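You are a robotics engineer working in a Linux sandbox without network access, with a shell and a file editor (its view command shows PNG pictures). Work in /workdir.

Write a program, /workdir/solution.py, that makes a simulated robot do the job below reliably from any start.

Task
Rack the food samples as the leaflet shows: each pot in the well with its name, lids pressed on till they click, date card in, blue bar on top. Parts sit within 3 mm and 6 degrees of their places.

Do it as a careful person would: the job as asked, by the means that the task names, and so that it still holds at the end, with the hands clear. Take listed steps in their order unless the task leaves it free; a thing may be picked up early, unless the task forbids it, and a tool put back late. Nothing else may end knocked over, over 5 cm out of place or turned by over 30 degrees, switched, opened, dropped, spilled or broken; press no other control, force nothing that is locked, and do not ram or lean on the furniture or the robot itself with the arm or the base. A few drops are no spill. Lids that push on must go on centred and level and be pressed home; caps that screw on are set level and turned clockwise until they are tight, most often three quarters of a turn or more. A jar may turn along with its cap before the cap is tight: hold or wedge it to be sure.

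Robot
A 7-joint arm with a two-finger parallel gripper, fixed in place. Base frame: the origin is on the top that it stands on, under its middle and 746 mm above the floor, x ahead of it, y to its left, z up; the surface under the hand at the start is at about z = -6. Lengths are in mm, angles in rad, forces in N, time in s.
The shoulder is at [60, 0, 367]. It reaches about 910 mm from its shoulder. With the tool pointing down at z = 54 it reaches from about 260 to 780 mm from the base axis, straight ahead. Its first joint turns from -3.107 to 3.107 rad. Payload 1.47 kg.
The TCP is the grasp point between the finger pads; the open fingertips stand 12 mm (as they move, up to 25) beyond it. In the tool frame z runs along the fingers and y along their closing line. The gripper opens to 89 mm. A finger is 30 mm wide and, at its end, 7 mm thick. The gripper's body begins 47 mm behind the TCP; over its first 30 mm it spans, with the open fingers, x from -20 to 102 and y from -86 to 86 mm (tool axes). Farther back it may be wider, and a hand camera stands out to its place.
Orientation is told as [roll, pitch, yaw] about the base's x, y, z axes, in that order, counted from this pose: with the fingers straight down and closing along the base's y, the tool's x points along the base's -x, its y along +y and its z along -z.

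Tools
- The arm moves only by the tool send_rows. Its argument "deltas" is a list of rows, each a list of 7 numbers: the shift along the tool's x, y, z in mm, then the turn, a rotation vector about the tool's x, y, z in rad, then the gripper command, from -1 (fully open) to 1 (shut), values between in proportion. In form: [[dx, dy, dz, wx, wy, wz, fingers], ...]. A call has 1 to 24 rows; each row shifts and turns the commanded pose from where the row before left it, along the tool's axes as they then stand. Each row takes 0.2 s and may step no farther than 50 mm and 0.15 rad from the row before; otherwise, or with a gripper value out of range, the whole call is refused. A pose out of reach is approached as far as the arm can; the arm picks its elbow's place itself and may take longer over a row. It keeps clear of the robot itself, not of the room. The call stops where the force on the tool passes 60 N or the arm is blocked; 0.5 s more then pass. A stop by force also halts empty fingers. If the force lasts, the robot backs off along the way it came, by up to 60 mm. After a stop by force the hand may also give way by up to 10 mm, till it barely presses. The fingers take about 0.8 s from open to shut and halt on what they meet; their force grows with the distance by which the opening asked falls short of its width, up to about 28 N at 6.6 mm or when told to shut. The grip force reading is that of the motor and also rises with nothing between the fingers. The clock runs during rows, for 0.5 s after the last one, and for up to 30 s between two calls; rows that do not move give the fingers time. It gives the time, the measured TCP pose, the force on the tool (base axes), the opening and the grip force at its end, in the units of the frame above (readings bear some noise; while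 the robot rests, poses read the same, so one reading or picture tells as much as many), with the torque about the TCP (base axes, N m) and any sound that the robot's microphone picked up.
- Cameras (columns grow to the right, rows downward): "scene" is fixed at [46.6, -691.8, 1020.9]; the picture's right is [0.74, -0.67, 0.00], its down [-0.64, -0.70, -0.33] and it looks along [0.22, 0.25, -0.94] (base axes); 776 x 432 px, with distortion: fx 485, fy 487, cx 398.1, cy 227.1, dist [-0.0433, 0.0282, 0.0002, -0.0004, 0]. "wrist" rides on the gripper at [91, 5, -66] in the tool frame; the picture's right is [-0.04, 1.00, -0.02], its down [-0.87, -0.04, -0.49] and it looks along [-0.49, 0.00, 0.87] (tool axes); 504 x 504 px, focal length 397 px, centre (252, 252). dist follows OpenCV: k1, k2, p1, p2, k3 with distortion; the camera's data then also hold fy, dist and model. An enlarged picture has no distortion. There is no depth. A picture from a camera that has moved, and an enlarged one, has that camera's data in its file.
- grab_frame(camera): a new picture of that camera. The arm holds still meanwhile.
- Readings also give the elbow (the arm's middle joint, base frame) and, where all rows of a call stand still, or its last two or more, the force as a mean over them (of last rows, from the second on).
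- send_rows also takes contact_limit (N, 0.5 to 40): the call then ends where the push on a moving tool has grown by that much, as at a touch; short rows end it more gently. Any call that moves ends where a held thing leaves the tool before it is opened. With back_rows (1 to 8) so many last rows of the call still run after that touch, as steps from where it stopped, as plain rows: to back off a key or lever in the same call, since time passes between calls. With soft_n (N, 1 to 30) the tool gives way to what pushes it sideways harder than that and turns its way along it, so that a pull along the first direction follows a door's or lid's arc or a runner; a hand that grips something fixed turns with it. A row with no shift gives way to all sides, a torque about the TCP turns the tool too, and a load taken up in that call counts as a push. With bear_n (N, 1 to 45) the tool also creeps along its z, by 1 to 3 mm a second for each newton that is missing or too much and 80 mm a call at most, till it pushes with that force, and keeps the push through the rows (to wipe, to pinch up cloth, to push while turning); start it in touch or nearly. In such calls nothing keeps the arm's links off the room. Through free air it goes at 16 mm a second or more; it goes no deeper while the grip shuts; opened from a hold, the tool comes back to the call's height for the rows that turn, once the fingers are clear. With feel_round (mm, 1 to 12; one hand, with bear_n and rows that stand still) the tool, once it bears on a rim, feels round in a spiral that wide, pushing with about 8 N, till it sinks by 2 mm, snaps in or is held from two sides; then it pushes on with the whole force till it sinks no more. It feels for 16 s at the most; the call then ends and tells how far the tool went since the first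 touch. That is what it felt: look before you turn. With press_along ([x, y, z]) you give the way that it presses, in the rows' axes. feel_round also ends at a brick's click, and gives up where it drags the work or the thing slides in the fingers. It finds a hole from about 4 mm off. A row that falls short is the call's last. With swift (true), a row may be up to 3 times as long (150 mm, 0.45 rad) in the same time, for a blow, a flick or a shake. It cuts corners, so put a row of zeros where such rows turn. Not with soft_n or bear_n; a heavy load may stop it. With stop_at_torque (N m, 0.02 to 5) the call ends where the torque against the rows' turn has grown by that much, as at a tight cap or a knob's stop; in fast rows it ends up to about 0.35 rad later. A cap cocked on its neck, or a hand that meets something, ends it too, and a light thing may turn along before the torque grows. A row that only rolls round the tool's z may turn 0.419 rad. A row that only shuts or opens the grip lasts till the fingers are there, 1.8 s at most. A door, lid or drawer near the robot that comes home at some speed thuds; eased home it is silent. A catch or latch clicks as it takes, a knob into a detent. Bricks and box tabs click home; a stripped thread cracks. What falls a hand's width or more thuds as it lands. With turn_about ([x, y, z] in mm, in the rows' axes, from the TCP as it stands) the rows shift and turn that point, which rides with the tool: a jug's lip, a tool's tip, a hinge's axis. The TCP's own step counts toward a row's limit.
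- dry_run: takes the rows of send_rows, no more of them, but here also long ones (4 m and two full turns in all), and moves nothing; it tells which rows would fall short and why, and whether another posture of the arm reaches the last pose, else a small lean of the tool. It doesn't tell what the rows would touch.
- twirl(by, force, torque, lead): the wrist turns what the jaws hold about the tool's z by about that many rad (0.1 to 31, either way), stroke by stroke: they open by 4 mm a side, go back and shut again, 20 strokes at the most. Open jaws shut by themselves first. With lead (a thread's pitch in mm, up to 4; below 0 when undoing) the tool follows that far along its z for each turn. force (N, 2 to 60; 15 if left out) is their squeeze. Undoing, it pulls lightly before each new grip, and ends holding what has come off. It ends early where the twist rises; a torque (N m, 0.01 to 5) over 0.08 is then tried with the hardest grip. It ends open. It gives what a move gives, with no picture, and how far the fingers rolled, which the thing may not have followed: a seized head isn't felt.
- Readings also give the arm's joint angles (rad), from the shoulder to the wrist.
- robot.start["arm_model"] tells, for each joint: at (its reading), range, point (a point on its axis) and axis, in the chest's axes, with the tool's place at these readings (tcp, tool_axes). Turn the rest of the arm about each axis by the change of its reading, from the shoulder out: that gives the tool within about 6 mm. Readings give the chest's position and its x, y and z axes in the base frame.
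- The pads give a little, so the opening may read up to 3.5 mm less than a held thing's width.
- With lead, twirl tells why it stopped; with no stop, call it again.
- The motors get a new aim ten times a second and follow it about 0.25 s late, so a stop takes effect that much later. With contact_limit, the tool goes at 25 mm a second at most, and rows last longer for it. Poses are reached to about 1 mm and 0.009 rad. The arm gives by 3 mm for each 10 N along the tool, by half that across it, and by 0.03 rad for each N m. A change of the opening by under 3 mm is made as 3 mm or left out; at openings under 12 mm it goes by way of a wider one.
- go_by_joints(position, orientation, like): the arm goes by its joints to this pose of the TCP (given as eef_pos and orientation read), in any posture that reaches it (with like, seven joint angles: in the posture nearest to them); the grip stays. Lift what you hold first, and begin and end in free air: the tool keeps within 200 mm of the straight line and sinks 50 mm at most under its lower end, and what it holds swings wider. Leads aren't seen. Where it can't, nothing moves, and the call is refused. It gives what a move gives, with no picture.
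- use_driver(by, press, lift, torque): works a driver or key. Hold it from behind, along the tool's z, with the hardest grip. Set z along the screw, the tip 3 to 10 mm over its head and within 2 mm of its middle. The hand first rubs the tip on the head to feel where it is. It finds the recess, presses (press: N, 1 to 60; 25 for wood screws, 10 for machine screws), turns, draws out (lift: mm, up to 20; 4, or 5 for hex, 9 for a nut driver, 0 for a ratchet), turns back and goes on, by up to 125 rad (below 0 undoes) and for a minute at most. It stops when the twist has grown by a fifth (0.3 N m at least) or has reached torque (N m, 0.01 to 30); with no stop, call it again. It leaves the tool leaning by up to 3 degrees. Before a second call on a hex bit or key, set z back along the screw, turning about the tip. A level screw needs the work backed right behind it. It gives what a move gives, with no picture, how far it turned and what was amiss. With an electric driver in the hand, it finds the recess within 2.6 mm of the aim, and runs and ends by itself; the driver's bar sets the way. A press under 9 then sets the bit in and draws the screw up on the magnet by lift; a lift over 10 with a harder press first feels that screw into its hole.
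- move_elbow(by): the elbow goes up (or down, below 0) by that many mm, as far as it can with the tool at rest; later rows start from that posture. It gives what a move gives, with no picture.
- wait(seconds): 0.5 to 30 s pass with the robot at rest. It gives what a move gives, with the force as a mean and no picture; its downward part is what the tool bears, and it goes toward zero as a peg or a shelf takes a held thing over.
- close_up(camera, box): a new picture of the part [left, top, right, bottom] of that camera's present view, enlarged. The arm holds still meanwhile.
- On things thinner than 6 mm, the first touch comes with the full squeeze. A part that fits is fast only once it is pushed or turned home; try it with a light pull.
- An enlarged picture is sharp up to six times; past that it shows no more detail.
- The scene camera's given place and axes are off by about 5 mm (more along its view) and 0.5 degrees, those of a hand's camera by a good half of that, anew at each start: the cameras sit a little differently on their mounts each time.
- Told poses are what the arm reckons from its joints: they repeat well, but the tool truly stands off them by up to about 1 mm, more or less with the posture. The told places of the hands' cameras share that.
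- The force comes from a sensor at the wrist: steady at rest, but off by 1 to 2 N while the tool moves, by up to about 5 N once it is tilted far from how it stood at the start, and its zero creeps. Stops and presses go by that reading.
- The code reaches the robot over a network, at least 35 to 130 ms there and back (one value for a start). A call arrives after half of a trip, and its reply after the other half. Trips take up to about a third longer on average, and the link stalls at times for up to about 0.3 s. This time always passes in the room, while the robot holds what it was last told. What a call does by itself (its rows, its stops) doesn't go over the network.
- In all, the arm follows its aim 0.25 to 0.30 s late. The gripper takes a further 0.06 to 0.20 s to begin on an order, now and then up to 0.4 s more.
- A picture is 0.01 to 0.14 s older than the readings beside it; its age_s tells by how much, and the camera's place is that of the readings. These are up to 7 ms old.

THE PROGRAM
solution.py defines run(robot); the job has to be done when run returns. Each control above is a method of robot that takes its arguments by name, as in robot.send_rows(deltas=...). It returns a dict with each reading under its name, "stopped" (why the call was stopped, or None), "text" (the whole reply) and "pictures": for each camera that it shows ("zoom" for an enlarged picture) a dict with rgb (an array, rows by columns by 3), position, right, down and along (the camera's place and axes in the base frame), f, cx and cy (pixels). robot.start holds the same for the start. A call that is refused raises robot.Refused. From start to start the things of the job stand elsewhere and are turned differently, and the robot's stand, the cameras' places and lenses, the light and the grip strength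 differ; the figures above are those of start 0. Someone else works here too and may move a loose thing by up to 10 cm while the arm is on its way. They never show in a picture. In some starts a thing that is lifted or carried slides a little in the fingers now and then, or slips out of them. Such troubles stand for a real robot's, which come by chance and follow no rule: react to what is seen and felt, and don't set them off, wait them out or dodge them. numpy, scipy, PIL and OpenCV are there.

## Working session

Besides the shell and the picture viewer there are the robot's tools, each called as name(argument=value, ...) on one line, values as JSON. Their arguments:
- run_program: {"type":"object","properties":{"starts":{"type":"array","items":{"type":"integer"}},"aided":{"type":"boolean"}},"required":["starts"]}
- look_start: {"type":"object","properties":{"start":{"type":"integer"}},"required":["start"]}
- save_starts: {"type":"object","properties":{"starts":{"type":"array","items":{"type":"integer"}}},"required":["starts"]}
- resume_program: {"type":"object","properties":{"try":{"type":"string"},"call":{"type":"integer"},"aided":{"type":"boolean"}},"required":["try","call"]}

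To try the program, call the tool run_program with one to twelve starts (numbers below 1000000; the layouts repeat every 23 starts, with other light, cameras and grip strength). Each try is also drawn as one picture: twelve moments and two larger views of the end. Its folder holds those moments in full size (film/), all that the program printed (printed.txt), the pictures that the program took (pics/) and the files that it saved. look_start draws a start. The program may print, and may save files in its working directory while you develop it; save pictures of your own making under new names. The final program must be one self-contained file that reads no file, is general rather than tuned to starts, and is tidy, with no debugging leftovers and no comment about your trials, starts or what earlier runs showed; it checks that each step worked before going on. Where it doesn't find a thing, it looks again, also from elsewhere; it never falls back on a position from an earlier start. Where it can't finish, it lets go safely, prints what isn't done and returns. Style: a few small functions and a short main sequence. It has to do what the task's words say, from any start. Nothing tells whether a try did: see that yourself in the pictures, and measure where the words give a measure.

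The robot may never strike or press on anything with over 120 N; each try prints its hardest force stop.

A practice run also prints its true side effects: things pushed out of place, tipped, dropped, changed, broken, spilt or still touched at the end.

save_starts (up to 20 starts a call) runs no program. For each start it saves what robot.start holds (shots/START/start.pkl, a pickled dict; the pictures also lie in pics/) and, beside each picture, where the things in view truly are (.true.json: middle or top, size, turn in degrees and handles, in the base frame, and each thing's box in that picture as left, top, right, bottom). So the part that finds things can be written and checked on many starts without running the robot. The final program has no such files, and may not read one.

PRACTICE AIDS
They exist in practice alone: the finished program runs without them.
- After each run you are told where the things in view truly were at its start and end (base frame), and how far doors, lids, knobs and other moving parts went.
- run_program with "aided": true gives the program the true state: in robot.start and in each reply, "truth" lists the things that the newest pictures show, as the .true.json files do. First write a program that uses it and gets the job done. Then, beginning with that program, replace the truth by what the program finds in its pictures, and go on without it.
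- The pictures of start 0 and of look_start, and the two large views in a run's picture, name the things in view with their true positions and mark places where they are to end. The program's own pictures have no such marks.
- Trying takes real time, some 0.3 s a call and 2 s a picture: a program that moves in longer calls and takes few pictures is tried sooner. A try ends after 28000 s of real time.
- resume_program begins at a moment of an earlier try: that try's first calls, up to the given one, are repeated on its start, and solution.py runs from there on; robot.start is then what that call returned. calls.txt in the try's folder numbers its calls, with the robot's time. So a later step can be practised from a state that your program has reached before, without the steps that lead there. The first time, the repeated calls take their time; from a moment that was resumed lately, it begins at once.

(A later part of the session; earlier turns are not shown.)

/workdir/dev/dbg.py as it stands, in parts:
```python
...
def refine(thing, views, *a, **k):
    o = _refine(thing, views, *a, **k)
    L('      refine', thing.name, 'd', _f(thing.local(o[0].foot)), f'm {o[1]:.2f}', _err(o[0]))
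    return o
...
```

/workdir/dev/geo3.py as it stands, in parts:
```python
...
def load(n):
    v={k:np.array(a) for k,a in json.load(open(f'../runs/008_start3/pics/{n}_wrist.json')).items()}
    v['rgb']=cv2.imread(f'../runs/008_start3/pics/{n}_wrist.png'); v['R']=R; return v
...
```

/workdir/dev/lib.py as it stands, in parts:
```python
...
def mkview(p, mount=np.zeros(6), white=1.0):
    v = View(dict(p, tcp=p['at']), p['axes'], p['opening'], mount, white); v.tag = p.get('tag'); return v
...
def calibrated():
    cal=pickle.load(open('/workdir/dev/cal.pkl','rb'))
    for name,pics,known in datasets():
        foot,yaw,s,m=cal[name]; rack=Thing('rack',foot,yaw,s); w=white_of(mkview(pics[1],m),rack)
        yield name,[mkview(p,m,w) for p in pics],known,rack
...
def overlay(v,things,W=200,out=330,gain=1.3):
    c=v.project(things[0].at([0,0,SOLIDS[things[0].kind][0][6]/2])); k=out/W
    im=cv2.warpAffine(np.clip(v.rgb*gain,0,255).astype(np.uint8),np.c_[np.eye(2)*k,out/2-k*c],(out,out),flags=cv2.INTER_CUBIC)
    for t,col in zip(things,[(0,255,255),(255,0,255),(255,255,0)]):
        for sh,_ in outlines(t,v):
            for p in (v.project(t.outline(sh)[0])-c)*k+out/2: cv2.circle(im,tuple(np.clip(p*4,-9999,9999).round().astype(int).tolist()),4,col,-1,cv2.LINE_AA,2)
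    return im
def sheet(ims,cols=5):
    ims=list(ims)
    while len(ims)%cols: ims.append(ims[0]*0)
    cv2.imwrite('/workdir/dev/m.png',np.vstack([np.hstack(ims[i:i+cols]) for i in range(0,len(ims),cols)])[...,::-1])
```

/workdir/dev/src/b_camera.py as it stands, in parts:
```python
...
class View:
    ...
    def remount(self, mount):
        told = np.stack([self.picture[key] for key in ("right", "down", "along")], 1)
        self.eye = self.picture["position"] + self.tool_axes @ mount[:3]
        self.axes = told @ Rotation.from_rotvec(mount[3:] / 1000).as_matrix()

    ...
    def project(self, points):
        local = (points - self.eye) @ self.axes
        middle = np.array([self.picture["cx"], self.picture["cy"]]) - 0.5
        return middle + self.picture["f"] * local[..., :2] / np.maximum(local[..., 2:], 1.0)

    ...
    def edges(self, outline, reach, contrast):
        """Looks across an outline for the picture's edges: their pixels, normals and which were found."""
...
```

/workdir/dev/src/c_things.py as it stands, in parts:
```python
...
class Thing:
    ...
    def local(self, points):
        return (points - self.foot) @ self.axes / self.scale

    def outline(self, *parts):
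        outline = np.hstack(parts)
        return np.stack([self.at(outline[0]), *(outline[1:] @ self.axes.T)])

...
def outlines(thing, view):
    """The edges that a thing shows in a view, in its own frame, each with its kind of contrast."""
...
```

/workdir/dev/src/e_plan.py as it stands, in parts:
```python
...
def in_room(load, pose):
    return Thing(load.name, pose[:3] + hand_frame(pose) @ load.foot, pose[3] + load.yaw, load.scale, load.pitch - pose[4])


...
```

run_program(starts=[7,9,12,3], aided=true)

```text
start 7: the program ran to its end; ended at 246 s after 161 calls; force stops 0; side effects: the hand isn't clear of sample stew; picture: runs/012_start7/film.png
truly, at the start (base frame, mm): sample rack middle [419.0, 34.0, 39.0], turned -33.0 degrees; stew sample pot middle [519.0, 120.0, 24.0], turned -141.0 degrees; rice sample pot middle [298.0, -169.0, 24.0], turned 15.0 degrees; peas sample pot middle [254.0, 366.0, 24.0], turned 156.0 degrees; beetroot sample pot middle [394.0, 310.0, 24.0], turned 80.0 degrees; custard sample pot middle [442.0, 198.0, 24.0], turned -75.0 degrees; date card middle [637.0, -42.0, 53.0], turned -39.0 degrees; keeper bar middle [364.0, -66.0, 13.0], turned -39.0 degrees; pot lid middle [542.0, -207.0, 4.0], turned -55.0 degrees; pot lid middle [413.0, -226.0, 4.0], turned 55.0 degrees; pot lid middle [500.0, -275.0, 4.0], turned 60.0 degrees; pot lid middle [651.0, -127.0, 4.0], turned -98.0 degrees; pot lid middle [629.0, -258.0, 4.0], turned -101.0 degrees; leaflet middle [704.0, 190.0, 121.0], turned -38.0 degrees; card stand middle [638.0, -40.0, 9.0], turned -39.0 degrees
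truly, at the end (base frame, mm): sample rack middle [419.0, 34.0, 39.0], turned -33.0 degrees; stew sample pot middle [331.0, 95.0, 34.0], turned 165.0 degrees; rice sample pot middle [375.0, 66.0, 34.0], turned 12.0 degrees; peas sample pot middle [420.0, 37.0, 34.0], turned 65.0 degrees; beetroot sample pot middle [465.0, 7.0, 34.0], turned 2.0 degrees; custard sample pot middle [510.0, -24.0, 34.0], turned -108.0 degrees; date card middle [637.0, -42.0, 53.0], turned -39.0 degrees; keeper bar middle [364.0, -66.0, 13.0], turned -39.0 degrees; pot lid middle [542.0, -207.0, 4.0], turned -55.0 degrees; pot lid middle [331.0, 95.0, 56.0], turned 51.0 degrees; pot lid middle [500.0, -275.0, 4.0], turned 60.0 degrees; pot lid middle [651.0, -127.0, 4.0], turned -98.0 degrees; pot lid middle [629.0, -258.0, 4.0], turned -101.0 degrees; card stand middle [638.0, -40.0, 9.0], turned -39.0 degrees; leaflet middle [704.0, 190.0, 121.0], turned -38.0 degrees
Stopped: the hand did not arrive (None). Not done: lids, date card, bar.

start 9: the program ran to its end; ended at 246 s after 154 calls; force stops 0; side effects: the hand isn't clear of sample lid custard; picture: runs/012_start9/film.png
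truly, at the start (base frame, mm): sample rack middle [343.0, 279.0, 34.0], turned -15.0 degrees; rice sample pot middle [336.0, 44.0, 18.0], turned -120.0 degrees; peas sample pot middle [8.0, 343.0, 18.0], turned 178.0 degrees; beetroot sample pot middle [71.0, 392.0, 18.0], turned 177.0 degrees; custard sample pot middle [230.0, 451.0, 18.0], turned 119.0 degrees; date card middle [515.0, 376.0, 48.0], turned -32.0 degrees; keeper bar middle [340.0, 145.0, 6.0], turned -24.0 degrees; pot lid middle [567.0, -22.0, -3.0], turned -71.0 degrees; pot lid middle [673.0, 104.0, -3.0], turned -28.0 degrees; pot lid middle [545.0, 45.0, -3.0], turned -159.0 degrees; pot lid middle [799.0, 208.0, -3.0], turned -177.0 degrees; pot lid middle [689.0, 248.0, -3.0], turned 179.0 degrees; card stand middle [513.0, 374.0, 2.0], turned -32.0 degrees; leaflet middle [536.0, 556.0, 121.0], turned -1.0 degrees
truly, at the end (base frame, mm): sample rack middle [343.0, 279.0, 34.0], turned -15.0 degrees; stew sample pot middle [233.0, 309.0, 29.0], turned 108.0 degrees; rice sample pot middle [289.0, 296.0, 29.0], turned -150.0 degrees; peas sample pot middle [345.0, 280.0, 29.0], turned 89.0 degrees; beetroot sample pot middle [400.0, 267.0, 29.0], turned 72.0 degrees; custard sample pot middle [454.0, 252.0, 29.0], turned 29.0 degrees; date card middle [515.0, 376.0, 48.0], turned -32.0 degrees; keeper bar middle [340.0, 145.0, 6.0], turned -24.0 degrees; pot lid middle [567.0, -22.0, -3.0], turned -71.0 degrees; pot lid middle [673.0, 104.0, -3.0], turned -28.0 degrees; pot lid middle [545.0, 45.0, -3.0], turned -159.0 degrees; pot lid middle [799.0, 208.0, -3.0], turned -177.0 degrees; pot lid middle [233.0, 309.0, 52.0], turned 150.0 degrees; card stand middle [513.0, 374.0, 2.0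], turned -32.0 degrees; leaflet middle [536.0, 556.0, 121.0], turned -1.0 degrees
Stopped: the hand did not arrive (None). Not done: lids, date card, bar.

start 12: the program ran to its end; ended at 266 s after 166 calls; force stops 0; side effects: the hand isn't clear of sample lid custard; picture: runs/012_start12/film.png
truly, at the start (base frame, mm): sample rack middle [294.0, 318.0, 41.0], turned -1.0 degrees; stew sample pot middle [-8.0, 273.0, 25.0], turned -145.0 degrees; rice sample pot middle [198.0, 451.0, 25.0], turned 133.0 degrees; peas sample pot middle [89.0, 424.0, 25.0], turned 167.0 degrees; beetroot sample pot middle [302.0, 77.0, 25.0], turned 88.0 degrees; custard sample pot middle [-66.0, 367.0, 25.0], turned -116.0 degrees; date card middle [358.0, 517.0, 54.0], turned 14.0 degrees; keeper bar middle [255.0, 193.0, 14.0], turned 14.0 degrees; pot lid middle [586.0, 272.0, 6.0], turned 141.0 degrees; pot lid middle [694.0, 245.0, 6.0], turned -151.0 degrees; pot lid middle [600.0, 187.0, 6.0], turned -68.0 degrees; pot lid middle [662.0, 357.0, 6.0], turned -161.0 degrees; pot lid middle [496.0, 540.0, 6.0], turned -41.0 degrees; leaflet middle [210.0, 645.0, 123.0], turned 4.0 degrees
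truly, at the end (base frame, mm): sample rack middle [294.0, 318.0, 41.0], turned -1.0 degrees; stew sample pot middle [186.0, 321.0, 36.0], turned 126.0 degrees; rice sample pot middle [239.0, 320.0, 36.0], turned 57.0 degrees; peas sample pot middle [294.0, 318.0, 36.0], turned 77.0 degrees; beetroot sample pot middle [348.0, 318.0, 36.0], turned 73.0 degrees; custard sample pot middle [401.0, 318.0, 36.0], turned 138.0 degrees; date card middle [358.0, 517.0, 54.0], turned 14.0 degrees; keeper bar middle [255.0, 193.0, 14.0], turned 14.0 degrees; pot lid middle [586.0, 272.0, 6.0], turned 141.0 degrees; pot lid middle [694.0, 245.0, 6.0], turned -151.0 degrees; pot lid middle [600.0, 187.0, 6.0], turned -68.0 degrees; pot lid middle [662.0, 357.0, 6.0], turned -161.0 degrees; pot lid middle [186.0, 321.0, 58.0], turned -75.0 degrees; card stand middle [357.0, 520.0, 11.0], turned 14.0 degrees; leaflet middle [210.0, 645.0, 123.0], turned 4.0 degrees
trying again: the hand did not arrive (stopped in row 4: the held thing left the tool; the commanded pose is now the measured one)
Stopped: the hand did not arrive (None). Not done: lids, date card, bar.

start 3: the program ran to its end; ended at 259 s after 169 calls; force stops 0; side effects: the hand isn't clear of sample lid beetroot; picture: runs/012_start3/film.png
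truly, at the start (base frame, mm): sample rack middle [456.0, -108.0, 39.0], turned -46.0 degrees; stew sample pot middle [447.0, 88.0, 22.0], turned -95.0 degrees; rice sample pot middle [260.0, 178.0, 22.0], turned 22.0 degrees; peas sample pot middle [223.0, -158.0, 22.0], turned 110.0 degrees; beetroot sample pot middle [329.0, 150.0, 22.0], turned 142.0 degrees; custard sample pot middle [236.0, -22.0, 22.0], turned -62.0 degrees; date card middle [621.0, -94.0, 53.0], turned -40.0 degrees; keeper bar middle [396.0, -187.0, 9.0], turned -45.0 degrees; pot lid middle [311.0, -211.0, 0.0], turned 97.0 degrees; pot lid middle [341.0, -335.0, 0.0], turned 78.0 degrees; pot lid middle [515.0, -366.0, 0.0], turned -150.0 degrees; pot lid middle [681.0, -372.0, 0.0], turned 87.0 degrees; pot lid middle [604.0, -424.0, 0.0], turned -155.0 degrees; card stand middle [623.0, -92.0, 5.0], turned -40.0 degrees; leaflet middle [647.0, 106.0, 129.0], turned -46.0 degrees
truly, at the end (base frame, mm): sample rack middle [456.0, -108.0, 39.0], turned -46.0 degrees; stew sample pot middle [373.0, -21.0, 33.0], turned -124.0 degrees; rice sample pot middle [414.0, -64.0, 33.0], turned -38.0 degrees; peas sample pot middle [456.0, -107.0, 33.0], turned 110.0 degrees; beetroot sample pot middle [498.0, -151.0, 33.0], turned 65.0 degrees; custard sample pot middle [540.0, -194.0, 33.0], turned -49.0 degrees; date card middle [621.0, -94.0, 53.0], turned -40.0 degrees; keeper bar middle [396.0, -187.0, 9.0], turned -45.0 degrees; pot lid middle [311.0, -211.0, 0.0], turned 97.0 degrees; pot lid middle [341.0, -335.0, 0.0], turned 78.0 degrees; pot lid middle [515.0, -366.0, 0.0], turned -150.0 degrees; pot lid middle [373.0, -21.0, 58.0], turned 71.0 degrees; pot lid middle [604.0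, -424.0, 0.0], turned -155.0 degrees; card stand middle [623.0, -92.0, 5.0], turned -40.0 degrees; leaflet middle [647.0, 106.0, 129.0], turned -46.0 degrees
Stopped: the hand did not arrive (None). Not done: lids, date card, bar.
```

```bash
cd /workdir/runs && tail -42 012_start7/log.txt | cut -c1-190; echo; grep -n -B12 -A14 "left the tool" 012_start12/log.txt | cut -c1-230 | head -40
```

```text
recognise lid
      refine lid d [-1.3 1.0 0.0] m 1.00 err[-1.2 -0.5 -1.0] tilt 0.0/0.0 true 0
  -> err[-1.2 -0.5 -1.0] tilt 0.0/0.0 true 0
take lid lid
    #144 send 1  t217 [411.9 -225.7 82.2] [-0.0 0.0 2.62] F[-1.0 0.0 0.0] w67.1 q[-0.8 0.4 0.2 2.4 -0.2 0.4 0.1]  
    #145 send 13 {'contact_limit': 8.0} t220 [412.1 -226.7 22.3] [-0.0 0.0 2.62] F[-0.0 0.0 0.0] w67.1 q[-0.7 0.6 0.1 2.4 -0.2 0.2 0.1]  
    #146 send 1  t222 [411.9 -226.8 22.1] [-0.0 0.0 2.62] F[0.0 0.0 0.0] w44.9 q[-0.7 0.6 0.1 2.4 -0.2 0.2 0.1]  
    #147 send 1  t223 [411.6 -226.5 30.3] [-0.0 -0.0 2.62] F[0.0 1.0 0.0] w44.9 q[-0.7 0.5 0.1 2.4 -0.2 0.2 0.1]  
insert lid
    #148 send 20  t227 [330.0 95.1 102.8] [0.0 0.0 2.56] F[-0.0 0.0 0.0] w44.9 q[-0.1 -0.0 0.4 2.9 0.0 0.3 0.9]  
    #149 send 1  t228 [330.0 94.9 102.8] [0.0 0.0 2.56] F[-0.0 0.0 0.0] w44.9 q[-0.1 -0.0 0.4 2.9 0.0 0.3 0.9]  
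    look 31 #150
check_load
      refine lid d [-1.4 -0.1 -1.0] m 0.96 err[-1.0 -0.2 -2.4] tilt 2.2/0.0 true 0
      refine lid d [-2.4 -0.1 -0.5] m 1.00 err[-0.7 -0.2 -2.2] tilt 2.1/0.0 true 0
      refine lid d [-0.6 0.1 -1.9] m 1.00 err[-1.5 0.0 -3.1] tilt 3.7/0.0 true 0
      refine lid d [-3.3 0.3 1.9] m 0.82 err[-3.0 0.2 -5.7] tilt 1.0/0.0 true 0
      refine lid d [-1.7 -0.1 5.7] m 1.00 err[-0.9 -0.2 -2.4] tilt 2.5/0.0 true 0
      refine lid d [1.4 0.0 2.9] m 0.33 err[2.1 -0.0 -5.1] tilt 14.1/0.0 true 0
      refine lid d [-0.9 -0.5 0.5] m 0.31 err[-0.4 -0.6 -13.0] tilt 3.7/0.0 true 0
      refine lid d [-0.9 -0.4 -0.9] m 0.23 err[-0.0 -0.5 -14.4] tilt -4.3/0.0 true 0
      refine lid d [-1.2 -0.4 0.6] m 0.30 err[-0.8 -0.4 -12.8] tilt 11.6/0.0 true 0
  -> load lid [-1.0 -0.1 -26.3] err[-0.7 -0.2 -2.2] tilt 2.1/0.0 true 0
      refine rack d [2.1 -0.7 0.0] m 0.62 err[1.6 -0.8 -0.8] tilt 0.0/0.0 true 0 dyaw -0.5
    #151 send 2  t230 [330.1 94.8 91.1] [-0.0 0.04 2.56] F[0.0 0.0 0.0] w44.9 q[-0.1 0.0 0.4 2.9 -0.3 0.2 1.1]  
lower
    #152 send 11 {'contact_limit': 4.0} t232 [330.6 95.2 75.4] [-0.0 0.04 2.56] F[0.0 0.0 2.0] w44.9 q[-0.0 0.1 0.3 2.9 -0.5 0.1 1.3]  STOP stopped in row 9: the force on the tool changed by
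  -> above -0.9
release
    #153 send 1  t233 [330.5 95.2 75.3] [-0.0 0.04 2.56] F[-0.0 0.0 0.0] w57.3 q[-0.0 0.1 0.3 2.9 -0.5 0.1 1.3]  
    #154 send 4  t234 [330.3 95.1 120.2] [0.0 0.04 2.56] F[-0.0 0.0 -0.0] w57.3 q[-0.1 -0.1 0.5 2.9 0.1 0.3 0.9]  
    #155 send 1  t235 [330.7 95.2 120.2] [0.0 0.04 2.56] F[-0.0 0.0 0.0] w57.3 q[-0.1 -0.1 0.5 2.9 0.1 0.3 0.9]  
    look 32 #156
      refine lid d [-0.5 0.4 -1.4] m 0.98 err[-0.5 0.3 -3.0] tilt 0.0/0.0 true 0
press lid
    #157 send 1  t237 [330.7 95.2 120.1] [0.0 0.04 2.56] F[0.0 0.0 0.0] w0.0 q[-0.1 -0.1 0.5 2.9 0.1 0.3 0.9]  
    #158 send 15  t240 [330.7 95.5 105.6] [0.0 0.0 -2.09] F[-0.0 0.0 0.0] w0.0 q[0.2 -0.0 0.1 2.9 0.0 0.3 -0.7]  
    #159 send 2  t241 [330.4 95.7 88.5] [0.0 0.0 -2.09] F[-0.0 0.0 0.0] w0.0 q[0.2 0.1 0.1 2.9 -0.0 0.2 -0.7]  
    #160 send 12 {'bear_n': 45} t244 [330.7 96.0 86.3] [0.0 0.0 -2.09] F[-13.0 -2.0 46.0] w0.0 q[0.2 0.1 0.1 2.9 -0.1 0.2 -0.7] snap 
    #161 send 3  t246 [329.1 94.5 102.4] [0.0 0.0 -2.09] F[-0.0 0.0 -0.0] w0.0 q[0.2 -0.0 0.2 2.9 0.0 0.3 -0.7]  
!! TROUBLE in press the hand did not arrive (None)
cpu 18.006523152

274-    #130 send 9  t209 [499.0 538.8 96.9] [0.0 0.0 -2.36] F[0.0 -1.0 -0.0] w67.6 q[0.8 1.1 0.2 1.0 -0.2 1.0 0.2]  
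275-    #131 send 1  t211 [497.8 538.8 94.4] [0.0 0.0 -2.36] F[1.0 -0.0 -0.0] w67.6 q[0.8 1.1 0.2 1.0 -0.2 1.0 0.2]  
276-    look 28 #132
277-recognise lid
278-      refine lid d [-1.5 -2.1 0.0] m 0.98 err[0.0 1.2 -1.4] tilt 0.0/0.0 true 0
279-  -> err[0.0 1.2 -1.4] tilt 0.0/0.0 true 0
280-take lid lid
281-    #133 send 1  t212 [496.4 539.5 83.8] [0.0 0.0 -2.36] F[-0.0 -0.0 -0.0] w67.6 q[0.8 1.1 0.2 1.0 -0.2 1.0 0.2]  
282-    #134 send 13 {'contact_limit': 8.0} t215 [496.5 540.2 24.9] [0.0 0.0 -2.36] F[-0.0 0.0 0.0] w67.6 q[0.8 1.3 0.2 0.9 -0.3 1.0 0.2]  
283-    #135 send 1  t217 [496.6 540.1 24.8] [0.0 0.0 -2.36] F[-0.0 -0.0 0.0] w45.2 q[0.8 1.3 0.2 0.9 -0.3 1.0 0.2]  
284-    #136 send 1  t218 [496.1 539.5 31.8] [0.0 0.0 -2.36] F[-0.0 -1.0 -0.0] w45.2 q[0.8 1.2 0.2 1.0 -0.2 1.0 0.2]  
285-insert lid
286:    #137 send 22  t220 [442.1 515.4 129.9] [0.0 0.01 -2.48] F[-1.0 0.0 -0.0] w0.0 q[0.8 0.8 0.2 1.4 -0.2 0.9 0.4]  STOP stopped in row 4: the held thing left the tool; the commanded pose is now the measured one
287:!! TROUBLE in insert the hand did not arrive (stopped in row 4: the held thing left the tool; the commanded pose is now the measured one)
288-recover
289-release
290-    #138 send 1  t221 [442.2 515.2 129.9] [0.0 0.01 -2.48] F[0.0 -0.0 0.0] w57.5 q[0.8 0.8 0.2 1.4 -0.2 0.9 0.4]  
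291-    #139 send 4  t223 [441.9 515.9 174.2] [-0.0 0.01 -2.48] F[0.0 -0.0 0.0] w57.5 q[0.8 0.8 0.2 1.4 -0.2 1.0 0.4]  
292-    #140 send 1  t224 [442.0 516.1 174.3] [-0.0 0.01 -2.48] F[-0.0 -1.0 -0.0] w67.6 q[0.8 0.8 0.2 1.4 -0.2 1.0 0.4]  
293-    #141 send 3  t225 [441.7 516.4 213.7] [-0.0 0.01 -2.48] F[-0.0 -0.0 -0.0] w67.6 q[0.8 0.7 0.2 1.4 -0.2 1.1 0.4]  
294-approach lid lid
295-    #142 send 1  t226 [441.7 516.5 213.7] [-0.0 0.01 -2.48] F[0.0 -0.0 0.0] w67.6 q[0.8 0.7 0.2 1.4 -0.2 1.1 0.4]  
296-plan_grasp lid lid
297-  -> [442.32 515.57 23.92 -0.26 0.0] stretch 574 spin -1.2 
298-    #143 send 9  t229 [442.5 516.7 94.5] [0.0 -0.0 2.88] F[-0.0 -0.0 -0.0] w67.6 q[0.9 0.9 0.1 1.4 -0.1 0.8 1.2]  
299-    #144 send 1  t231 [442.1 515.5 93.4] [0.0 -0.0 2.88] F[0.0 -0.0 -0.0] w67.6 q[0.9 0.9 0.1 1.4 -0.1 0.8 1.2]  
300-    look 29 #145
301-recognise lid
```

```bash
cd /workdir/runs && grep -h -E -- "-> (err|load|above)|feel_round|cal err" 012_start*/log.txt | cut -c1-110 | sed 's/  -> //; s/ tilt//' | awk '{printf "%s%s", $0, (/above|cal/ ? "\n" : " | ")}'
```

```text
  cal err[-0.3 0.5 -1.3] 0.0/0.0 true 0 dyaw 0.3 0.932 [2.4 -2.0 -1.8 -3.5 -0.2 2.3] 0.99
err[-0.1 0.5 -0.6] 0.0/0.0 true 0 | load stew [-2.1 0.4 -51.1] err[1.4 1.1 0.6] 2.5/0.0 true 0 | above 1.9
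err[-0.5 0.8 -0.6] 0.0/0.0 true 0 | load rice [-0.2 0.5 -51.4] err[-0.1 1.1 0.0] 0.7/0.0 true 0 | above 0.8
err[-0.8 0.5 -0.6] 0.0/0.0 true 0 | load peas [-0.4 0.4 -51.2] err[0.1 1.2 -0.3] 0.1/0.0 true 0 | above 0.7
err[-0.2 0.7 -0.6] 0.0/0.0 true 0 | load beetroot [11.2 0.8 -51.3] err[-0.4 0.9 -0.2] -2.0/0.0 true 0 | above 1.1
err[-0.3 0.3 -0.6] 0.0/0.0 true 0 | load custard [-2.9 0.7 -51.9] err[0.5 0.5 -0.8] 2.5/0.0 true 0 | above 1.2
err[0.0 1.2 -1.4] 0.0/0.0 true 0 | err[-0.2 1.2 -1.4] 0.0/0.0 true 0 | err[-0.8 0.6 -1.4] 0.0/0.0 true 0 | load lid [-0.5 0.5 -26.6] err[-1.1 1.0 -2.0] 2.4/0.0 true 0 | above -0.4
  cal err[0.1 -1.2 1.3] 0.0/0.0 true 0 dyaw 0.0 1.036 [3.7 -6.5 -7.5 -4.6 3.2 -0.8] 0.91
err[-0.1 0.7 1.3] 0.0/0.0 true 0 | load stew [0.9 0.4 -53.0] err[0.8 0.0 3.5] -0.5/0.0 true 1 | above 15.1
    #56 send 3 {'bear_n': 6, 'feel_round': 4} t97 [373.1 -19.9 60.0] [0.01 -0.01 2.33] F[0.0 -1.0 2.0] w41.6 q | err[0.3 0.2 1.3] 0.0/0.0 true 0 | load rice [6.0 0.9 -52.9] err[0.5 0.0 3.5] -1.1/0.0 true 0 | above 1.7
err[0.9 -0.2 1.3] 0.0/0.0 true 0 | load peas [14.9 0.3 -53.0] err[1.9 -0.3 3.2] 1.0/0.0 true 0 | above 1.5
err[0.4 -0.7 1.3] 0.0/0.0 true 0 | load beetroot [1.1 1.2 -53.0] err[0.1 1.2 3.8] -1.8/0.0 true 0 | above 1.8
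err[1.2 -1.5 1.3] 0.0/0.0 true 0 | load custard [22.9 0.4 -58.2] err[-2.1 0.1 0.0] 6.9/0.0 true 0 | above 0.6
err[0.9 0.3 1.3] 0.0/0.0 true 0 | load custard [0.8 0.8 -53.7] err[0.1 1.0 2.9] -1.1/0.0 true 0 | above 1.5
err[0.9 1.4 1.3] 0.0/0.0 true 0 | load lid [-3.6 1.0 -26.4] err[-0.9 0.3 1.5] 3.5/0.0 true 0 | above -0.1
  cal err[-0.4 -0.2 -0.8] 0.0/0.0 true 0 dyaw -0.6 0.934 [-0.5 2.7 1.6 0.6 -1.5 -3.3] 0.98
err[1.4 -0.1 -1.1] 0.0/0.0 true 0 | load stew [-0.5 0.1 -52.7] err[0.8 -0.2 0.1] -0.0/0.0 true 0 | above 7.3
load stew [-0.1 0.3 -52.6] err[0.8 0.5 -0.2] -0.5/0.0 true 1 | above 6.9
load stew [1.2 0.0 -52.6] err[0.8 -0.4 -0.5] -1.9/0.0 true 1 | above 22.0
    #66 send 3 {'bear_n': 6, 'feel_round': 4} t107 [331.3 94.7 60.6] [0.0 -0.03 2.56] F[0.0 0.0 1.0] w37.4 q[- | err[-0.9 0.1 -1.1] 0.0/0.0 true 0 | load rice [0.8 0.3 -51.9] err[0.2 -0.6 -0.5] -0.6/0.0 true 0 | above 1.0
err[0.9 -0.8 -1.1] 0.0/0.0 true 0 | load peas [-0.2 -0.0 -51.6] err[0.5 -0.9 -0.2] -0.1/0.0 true 0 | above 0.9
err[0.8 -0.3 -1.1] 0.0/0.0 true 0 | load beetroot [-0.6 -0.2 -52.4] err[0.6 -1.1 -0.5] 0.8/0.0 true 0 | above 0.6
err[0.4 -0.1 -1.1] 0.0/0.0 true 0 | load custard [0.3 0.5 -51.7] err[-0.1 -0.3 -0.5] 0.2/0.0 true 0 | above 0.6
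err[-1.2 -0.5 -1.0] 0.0/0.0 true 0 | load lid [-1.0 -0.1 -26.3] err[-0.7 -0.2 -2.2] 2.1/0.0 true 0 | above -0.9
  cal err[0.7 0.4 -0.2] 0.0/0.0 true 0 dyaw 0.4 0.98 [2.8 -2.4 0.1 -1.8 -5.8 -0.1] 0.99
err[0.2 -0.1 -0.3] 0.0/0.0 true 0 | load stew [0.0 -0.2 -55.7] err[-0.4 0.6 -1.1] 0.2/0.0 true 0 | above -0.4
err[0.9 0.3 -0.3] 0.0/0.0 true 0 | load rice [-0.4 -0.3 -54.0] err[-0.0 -0.5 -0.5] 0.2/0.0 true 0 | above -0.3
err[-0.0 0.1 -0.3] 0.0/0.0 true 0 | load peas [0.1 -0.0 -53.9] err[0.2 0.5 -1.4] -0.7/0.0 true 0 | above -0.6
err[0.6 0.0 -0.3] 0.0/0.0 true 0 | load beetroot [-0.4 0.1 -54.8] err[-0.2 -0.1 -1.5] -0.3/0.0 true 0 | above -0.9
err[-0.1 0.4 -0.3] 0.0/0.0 true 0 | load custard [0.5 0.3 -54.3] err[-0.3 0.1 -1.4] 0.1/0.0 true 0 | above -0.7
err[0.4 -0.3 -0.1] 0.0/0.0 true 0 | load lid [-1.3 0.1 -28.0] err[-0.8 0.2 -2.5] 1.6/0.0 true 0 | above -1.5
```

```bash
cd /workdir/runs && grep -v refine 012_start7/log.txt | sed -n '/^insert stew/,/^release/p' | cut -c1-330; grep -v refine 012_start3/log.txt | sed -n '/^insert stew/,/^release/p' | cut -c1-330; grep -h -B1 -- "-> above" 012_start{9,12}/log.txt | grep send | cut -c1-130
```

```text
insert stew
    #49 send 14  t83 [328.8 96.2 99.8] [-0.0 0.0 2.56] F[0.0 0.0 -1.0] w37.8 q[-0.3 -0.0 0.6 2.9 0.0 0.2 0.9]  
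    #50 send 1  t84 [328.8 96.1 99.7] [-0.0 0.0 2.56] F[0.0 0.0 -0.0] w37.8 q[-0.3 -0.0 0.6 2.9 0.0 0.2 0.9]  
      moved stew sample pot [519.0, 120.0, 24.0] [328.0, 97.0, 73.0] tilt 0
    look 14 #51
check_load
  -> load stew [-0.5 0.1 -52.7] err[0.8 -0.2 0.1] tilt -0.0/0.0 true 0
    #52 send 2  t86 [329.8 95.8 87.9] [-0.0 0.0 2.56] F[-0.0 0.0 -0.0] w37.8 q[-0.3 0.1 0.5 2.9 -0.2 0.2 1.1]  
lower
    #53 send 15 {'contact_limit': 4.0} t88 [329.9 95.2 67.0] [-0.0 0.0 2.56] F[1.0 -0.0 -1.0] w37.8 q[-0.2 0.2 0.4 2.9 -0.6 0.1 1.3]  STOP stopped in row 11: the force on the tool changed by as much as was asked; the commanded pose now lies on the row's line, as far along as the tool got
  -> above 7.3
    #54 send 4  t90 [328.7 95.9 98.3] [-0.0 0.0 2.56] F[-0.0 0.0 -0.0] w37.8 q[-0.4 0.0 0.7 2.9 -0.0 0.2 0.9]  
    #55 send 3  t91 [328.9 95.7 99.2] [-0.0 0.0 2.56] F[-0.0 0.0 -0.0] w37.8 q[-0.4 -0.0 0.7 2.9 0.0 0.2 0.9]  
    #56 send 1  t92 [328.9 95.6 99.2] [-0.0 0.0 2.56] F[-0.0 0.0 -0.0] w37.8 q[-0.4 -0.0 0.7 2.9 0.0 0.2 0.9]  
    look 15 #57
check_load
  -> load stew [-0.1 0.3 -52.6] err[0.8 0.5 -0.2] tilt -0.5/0.0 true 1
    #58 send 2  t93 [329.0 95.8 87.3] [-0.0 -0.0 2.55] F[0.0 0.0 -0.0] w37.8 q[-0.4 0.1 0.6 2.9 -0.2 0.2 1.1]  
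lower
    #59 send 15 {'contact_limit': 4.0} t96 [330.0 95.1 66.5] [-0.0 -0.0 2.55] F[1.0 -0.0 -0.0] w37.8 q[-0.2 0.2 0.4 2.9 -0.6 0.1 1.3]  STOP stopped in row 10: the force on the tool changed by as much as was asked; the commanded pose now lies on the row's line, as far along as the tool got
  -> above 6.9
    #60 send 4  t97 [328.2 95.8 98.8] [0.0 -0.0 2.55] F[-0.0 -0.0 -1.0] w37.8 q[-0.4 0.0 0.8 2.9 0.0 0.2 0.9]  
    #61 send 3  t98 [328.4 96.3 99.0] [-0.0 -0.0 2.55] F[-0.0 0.0 -0.0] w37.8 q[-0.4 -0.0 0.8 2.9 0.0 0.2 0.9]  
    #62 send 1  t99 [328.3 96.3 99.0] [-0.0 -0.0 2.55] F[0.0 0.0 -0.0] w37.8 q[-0.4 -0.0 0.8 2.9 0.0 0.2 0.9]  
    look 16 #63
check_load
  -> load stew [1.2 0.0 -52.6] err[0.8 -0.4 -0.5] tilt -1.9/0.0 true 1
    #64 send 2  t101 [328.4 96.1 86.7] [-0.0 -0.04 2.55] F[-0.0 0.0 -1.0] w37.8 q[-0.4 0.1 0.7 2.9 -0.1 0.2 1.0]  
lower
    #65 send 15 {'contact_limit': 4.0} t102 [329.2 95.6 81.6] [-0.0 -0.04 2.55] F[0.0 -0.0 0.0] w37.8 q[-0.4 0.1 0.6 2.9 -0.2 0.2 1.0]  STOP stopped in row 4: the force on the tool changed by as much as was asked; the commanded pose now lies on the row's line, as far along as the tool got
  -> above 22.0
    #66 send 3 {'bear_n': 6, 'feel_round': 4} t107 [331.3 94.7 60.6] [0.0 -0.03 2.56] F[0.0 0.0 1.0] w37.4 q[-0.2 0.2 0.4 2.8 -0.5 0.1 1.2]  STOP stopped in row 3: it sank and bears again, or is held from two sides; the commanded pose is now the measured one
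release
insert stew
    #51 send 10  t84 [373.0 -21.5 102.6] [0.0 -0.0 2.34] F[0.0 0.0 -0.0] w42.0 q[-0.9 0.1 0.8 2.8 -0.2 0.3 0.9]  
    #52 send 1  t85 [372.9 -21.5 102.5] [0.0 -0.0 2.34] F[0.0 0.0 -0.0] w42.0 q[-0.9 0.1 0.8 2.8 -0.2 0.3 0.9]  
      moved stew sample pot [447.0, 88.0, 22.0] [373.0, -21.0, 75.0] tilt 1
    look 14 #53
check_load
  -> load stew [0.9 0.4 -53.0] err[0.8 0.0 3.5] tilt -0.5/0.0 true 1
    #54 send 2  t87 [372.4 -21.3 88.3] [0.0 -0.01 2.34] F[0.0 0.0 0.0] w42.0 q[-0.9 0.2 0.8 2.8 -0.4 0.3 1.0]  
lower
    #55 send 16 {'contact_limit': 4.0} t89 [372.5 -20.7 73.8] [-0.0 -0.01 2.34] F[1.0 1.0 -1.0] w42.0 q[-0.8 0.2 0.6 2.8 -0.6 0.2 1.2]  STOP stopped in row 8: the force on the tool changed by as much as was asked; the commanded pose now lies on the row's line, as far along as the tool got
  -> above 15.1
    #56 send 3 {'bear_n': 6, 'feel_round': 4} t97 [373.1 -19.9 60.0] [0.01 -0.01 2.33] F[0.0 -1.0 2.0] w41.6 q[-0.7 0.3 0.5 2.7 -0.7 0.2 1.3]  STOP stopped in row 3: it sank and bears again, or is held from two sides; the commanded pose is now the measured one
release
    #56 send 16 {'contact_limit': 4.0} t94 [233.3 309.9 56.4] [0.0 -0.0 2.88] F[0.0 0.0 -0.0] w40.8 q[-1.0 -0.6 2.3 2.5 1.1 0.5 0.
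    #75 send 16 {'contact_limit': 4.0} t125 [289.7 296.0 54.8] [0.0 0.0 2.88] F[0.0 -0.0 0.0] w39.2 q[0.7 0.4 0.1 2.6 -0.2 0.2 1.4
    #92 send 16 {'contact_limit': 4.0} t151 [344.8 280.2 54.4] [0.0 -0.01 2.89] F[0.0 -1.0 0.0] w39.7 q[0.6 0.4 0.1 2.5 -0.2 0.3 1
    #110 send 16 {'contact_limit': 4.0} t180 [399.9 267.3 55.0] [-0.0 0.0 2.89] F[-0.0 -0.0 0.0] w40.8 q[0.6 0.5 0.1 2.4 -0.1 0.3 
    #127 send 16 {'contact_limit': 4.0} t206 [453.8 252.0 54.6] [0.0 0.0 2.89] F[-0.0 -1.0 0.0] w38.4 q[0.5 0.5 0.0 2.2 -0.1 0.4 0
    #145 send 11 {'contact_limit': 4.0} t232 [232.7 309.3 72.7] [-0.0 0.02 2.89] F[0.0 -0.0 0.0] w46.7 q[1.0 0.3 0.1 2.7 -0.2 0.2 
    #54 send 15 {'contact_limit': 4.0} t93 [186.2 322.3 61.6] [0.0 0.04 3.13] F[-0.0 -1.0 1.0] w38.4 q[0.8 0.3 0.3 2.7 -0.6 0.2 1.
    #71 send 15 {'contact_limit': 4.0} t118 [239.1 320.3 60.7] [0.0 0.01 3.13] F[-0.0 -1.0 1.0] w38.4 q[0.8 0.3 0.2 2.6 -0.4 0.2 1
    #89 send 15 {'contact_limit': 4.0} t148 [294.8 319.8 60.5] [0.0 0.0 3.13] F[-0.0 -0.0 -0.0] w37.7 q[0.7 0.4 0.2 2.5 -0.3 0.3 1
    #106 send 15 {'contact_limit': 4.0} t172 [349.1 318.7 62.2] [0.0 -0.23 3.13] F[-0.0 -0.0 1.0] w37.7 q[0.6 0.5 0.2 2.2 0.1 0.6 
    #124 send 15 {'contact_limit': 4.0} t201 [402.4 318.5 61.7] [-0.0 0.05 3.13] F[0.0 -0.0 1.0] w36.8 q[0.7 0.5 0.1 2.3 -0.2 0.3 
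    #157 send 11 {'contact_limit': 4.0} t252 [185.2 322.6 77.6] [0.0 0.04 3.13] F[0.0 -0.0 0.0] w44.4 q[1.1 0.2 0.1 2.7 -0.3 0.2 1
```

```bash
cd /workdir/dev && cat >> lib.py <<'E'
def looks(run):
    out=[]
    for p in pickle.load(open(f'/workdir/runs/{run}/looks.pkl','rb')):
        p['rgb']=cv2.imdecode(p['png'],1); v=mkview(p,p['mount'],p['white']); v.p=p
        v.things=[Thing(**t) for t in p['things']]; v.load=p['load'] and Thing(**p['load']); v.rack=next((t for t in v.things if t.name=='rack'),None); out.append(v)
    return out
E
python3 - <<'E'
from lib import *
V=looks('012_start3'); k=next(i for i,v in enumerate(V) if v.rack); r=V[k].rack; C=V[k-6:k]
for v in C: v.remount(V[k].p['mount']); print(refine(r,[v],(1e-3,0,0,0,0,0),(1.5,))[1], v.p['age_s'], v.p['f'])
sheet([overlay(v,[r],460,560) for v in C],3)
E
head -30 ../runs/012_start3/log.txt | cut -c1-120
```

```text
0.9147058823529411 0.041 393.8
0.9735294117647059 0.02 393.8
0.7147058823529412 0.048 393.8
0.9911764705882353 0.028 393.8
0.961764705882353 0.041 393.8
0.9823529411764705 0.045 393.8
    #1 send 2  t1 [441.4 -136.9 380.2] [-0.0 -0.0 -0.0] F[0.0 0.0 0.0] w88.8 q[-1.9 -0.9 1.1 2.1 0.7 1.5 2.2]  
    #2 send 23  t6 [464.9 -167.0 598.8] [0.0 0.52 2.74] F[-0.0 3.0 1.0] w88.8 q[-1.1 -0.5 0.5 1.9 0.4 1.2 -0.3]  
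    #3 send 1  t7 [464.9 -166.9 598.7] [0.0 0.52 2.74] F[-0.0 3.0 1.0] w88.8 q[-1.1 -0.5 0.5 1.9 0.4 1.2 -0.3]  
    look 0 #4
    #5 send 5  t9 [439.6 -104.8 550.4] [0.0 0.47 2.86] F[-0.0 3.0 1.0] w88.8 q[-1.0 -0.7 0.4 2.1 0.4 1.2 -0.3]  
    #6 send 1  t10 [439.8 -104.9 550.6] [0.0 0.47 2.86] F[-0.0 3.0 0.0] w88.8 q[-1.0 -0.7 0.4 2.1 0.4 1.2 -0.3]  
    look 1 #7
    #8 send 8  t12 [438.1 -105.1 351.2] [-0.0 0.46 2.86] F[-0.0 3.0 0.0] w88.8 q[-0.9 -0.7 0.6 2.6 0.6 0.7 -0.5]  
    #9 send 1  t13 [438.2 -105.3 351.7] [-0.0 0.46 2.86] F[-0.0 3.0 0.0] w88.8 q[-0.9 -0.7 0.6 2.6 0.6 0.7 -0.5]  
    look 2 #10
    #11 send 18  t17 [416.1 -160.1 221.6] [-0.0 -0.01 0.76] F[0.0 0.0 0.0] w88.8 q[-1.9 -0.6 1.4 2.4 0.8 1.0 1.4]  
    #12 send 1  t18 [416.0 -160.0 221.7] [-0.0 -0.0 0.76] F[0.0 0.0 0.0] w88.8 q[-1.9 -0.6 1.4 2.4 0.8 1.0 1.4]  
    look 3 #13
    #14 send 13  t21 [494.9 -163.9 221.4] [0.0 0.0 2.16] F[-0.0 0.0 -0.0] w88.8 q[-2.3 -0.4 1.9 2.2 0.5 0.9 0.3]  
    #15 send 1  t22 [494.7 -163.9 221.3] [0.0 0.0 2.16] F[0.0 0.0 -0.0] w88.8 q[-2.3 -0.4 1.9 2.2 0.5 0.9 0.3]  
    look 4 #16
    #17 send 13  t25 [511.9 -86.7 222.0] [0.0 0.0 -2.72] F[0.0 0.0 0.0] w88.8 q[-2.3 -0.2 2.1 2.2 0.2 0.8 -0.8]  
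    #18 send 1  t26 [511.9 -86.9 222.0] [0.0 0.0 -2.72] F[0.0 0.0 0.0] w88.8 q[-2.3 -0.2 2.1 2.2 0.2 0.8 -0.8]  
    look 5 #19
    #20 send 13  t29 [439.6 -56.6 221.4] [0.0 -0.0 -1.32] F[0.0 0.0 0.0] w88.8 q[-2.3 0.2 2.2 2.5 -0.3 0.8 -1.8]  
    #21 send 1  t30 [439.7 -56.7 221.4] [0.0 -0.0 -1.32] F[0.0 0.0 0.0] w88.8 q[-2.3 0.2 2.2 2.5 -0.3 0.8 -1.8]  
    look 6 #22
calibrate rack
  cal err[0.1 -1.2 1.3] tilt 0.0/0.0 true 0 dyaw 0.0 1.036 [3.7 -6.5 -7.5 -4.6 3.2 -0.8] 0.91
survey
    #23 send 21  t36 [369.5 -228.6 505.6] [-0.0 0.38 2.49] F[-0.0 3.0 0.0] w88.8 q[-2.7 0.9 2.5 2.1 -0.7 1.4 0.6]  
    #24 send 1  t36 [369.4 -229.0 505.8] [-0.0 0.38 2.49] F[-0.0 2.0 0.0] w88.8 q[-2.7 0.9 2.5 2.1 -0.7 1.4 0.6]  
    look 7 #25
    #26 send 15  t40 [354.3 218.6 518.3] [0.0 0.18 -2.52] F[-0.0 1.0 0.0] w88.8 q[-1.9 0.5 2.8 2.0 -0.2 1.5 0.2]  
    #27 send 1  t41 [354.6 218.1 518.2] [0.0 0.18 -2.52] F[-0.0 1.0 0.0] w88.8 q[-1.9 0.5 2.8 2.0 -0.2 1.5 0.2]  
```

View /workdir/dev/m.png

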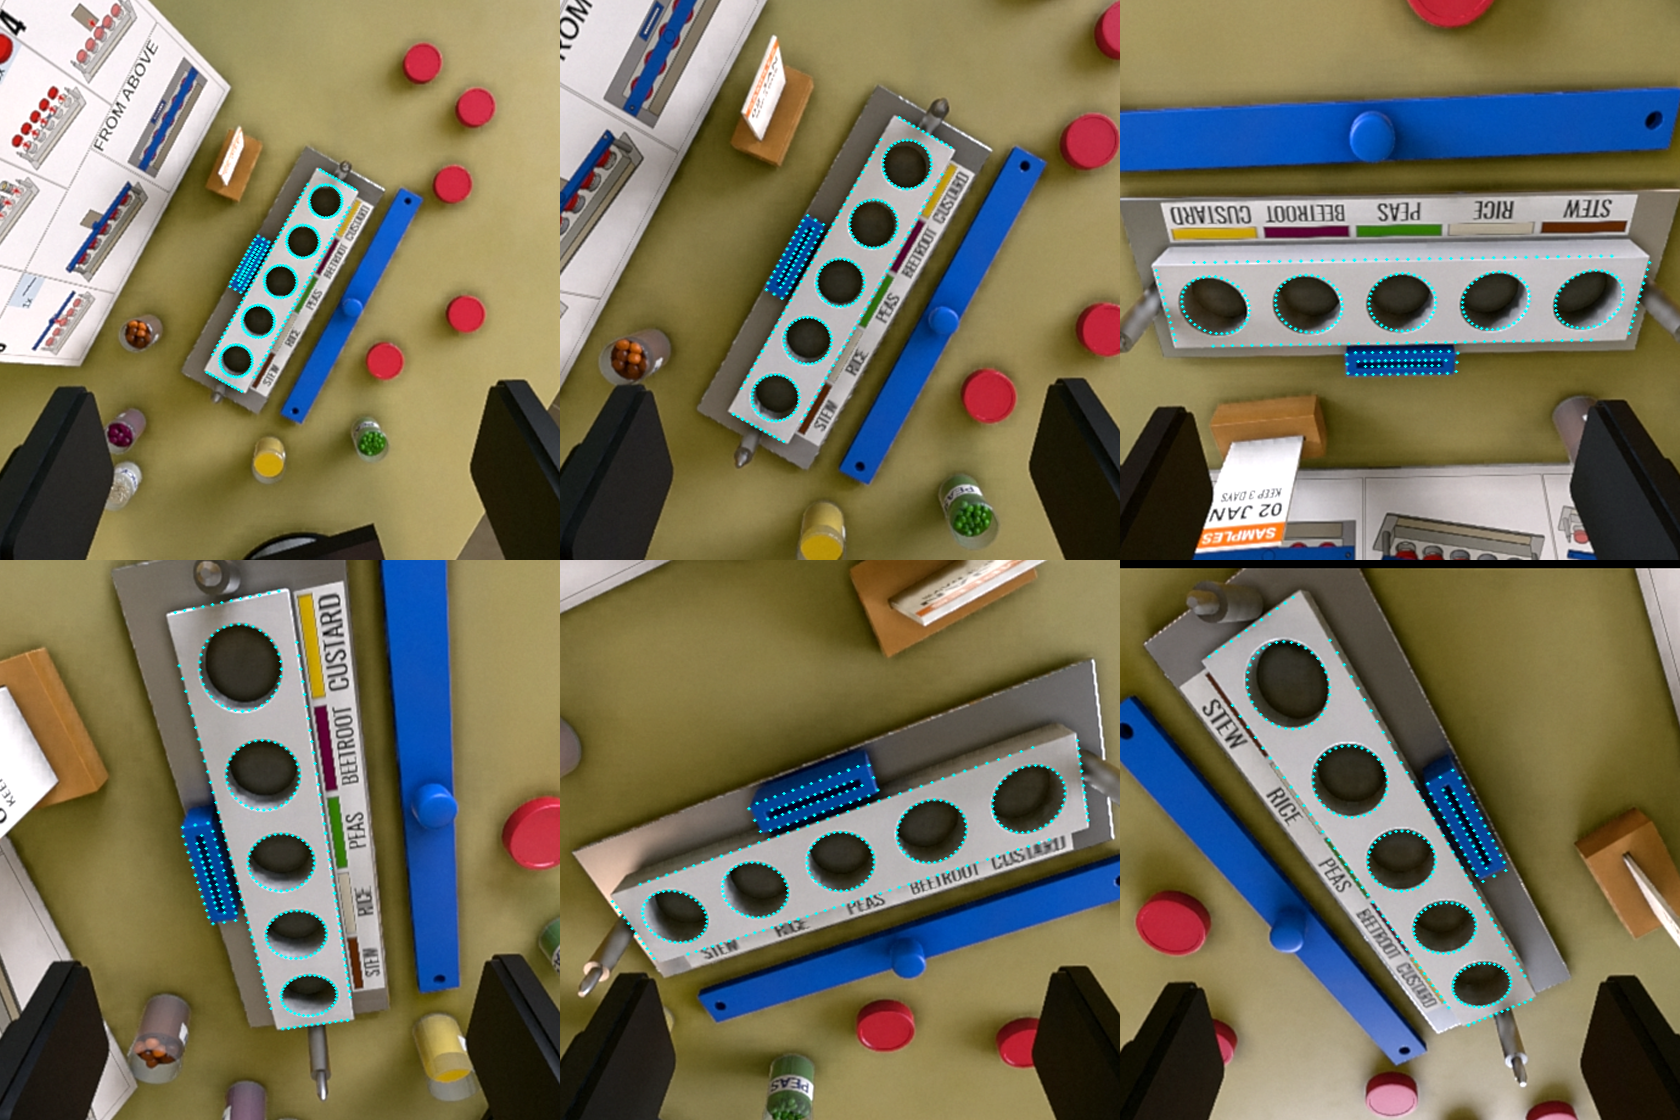

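```bash
cd /workdir/dev && python3 - <<'E'
from lib import *
R=[]
for run in ('012_start7','012_start9','012_start12','012_start3'):
    for v in looks(run):
        if v.load and v.load.kind=='lid':
            t=in_room(v.load,v.p['pose']); f,m=refine(t,[v],(2,2,0,0,0,0),(3,2,1.5))
            sh,con=outlines(f,v)[0]
            o=f.outline(sh); px,n,found,seen=v.edges(o,2,con); g=np.sum((v.project(o[0]+o[2])-v.project(o[0]))*n,1)
            print(t.local(f.foot),np.where(found,np.sum((px-v.project(o[0]))*n,1)/g,np.nan).round(1)[::2])
for name,V,known,rack in calibrated():
    for v in V:
        if 'lid' not in v.tag: continue
        t=min((t for t in known if t['name']==v.tag),key=lambda t:np.linalg.norm(v.project(np.array(t['centre']))-252))
        f,m=refine(Thing('lid',np.r_[t['centre'][:2],rack.foot[2]],0,rack.scale),[v],(3,3,0,0,0,0),(3,2,1.2))
        sh,con=outlines(f,v)[0]
        o=f.outline(sh); px,n,found,seen=v.edges(o,2,con); g=np.sum((v.project(o[0]+o[2])-v.project(o[0]))*n,1)
        if len(g)==44: R.append(np.where(found,np.sum((px-v.project(o[0]))*n,1)/g,np.nan)[::2])
print(np.nanmedian(R,0).round(1))
E
```

```text
[-0.57 -0.11  0.  ] [ nan -0.1 -0.1  0.3  0.9  1.   0.8 -0.  -0.   nan  nan  nan -0.1  0.1  0.2  0.1  0.1  nan  nan  nan  nan  nan]
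[1.21 1.16 0.  ] [ 0.2 -0.1 -0.4  0.2  0.1 -0.2 -0.5 -1.2  nan  nan  nan  nan -1.3 -1.  -0.8 -0.3 -0.1  nan  nan  nan  nan  nan]
[0.5 0.5 0. ] [ nan -0.1 -0.1 -0.1  0.3  0.3  0.4 -0.   nan  nan  nan  nan -0.   0.1  0.6  0.1  0.1  nan  nan  nan  nan  nan]
[ 0.55  1.16 -0.  ] [-0.1 -0.   0.7  0.1  0.4  0.4  0.8 -0.1  nan  nan  nan  nan  0.6  0.8  1.1  0.7  0.6  nan  nan  nan  nan  nan]
[-0.3 -0.1 -0.1 -0.1 -0.1 -0.1 -0.1 -0.1 -0.2 -0.2 -0.4 -0.6 -0.6 -0.5 -0.5 -0.6 -0.5 -0.4 -0.3 -0.6 -0.2 -0.3]
```

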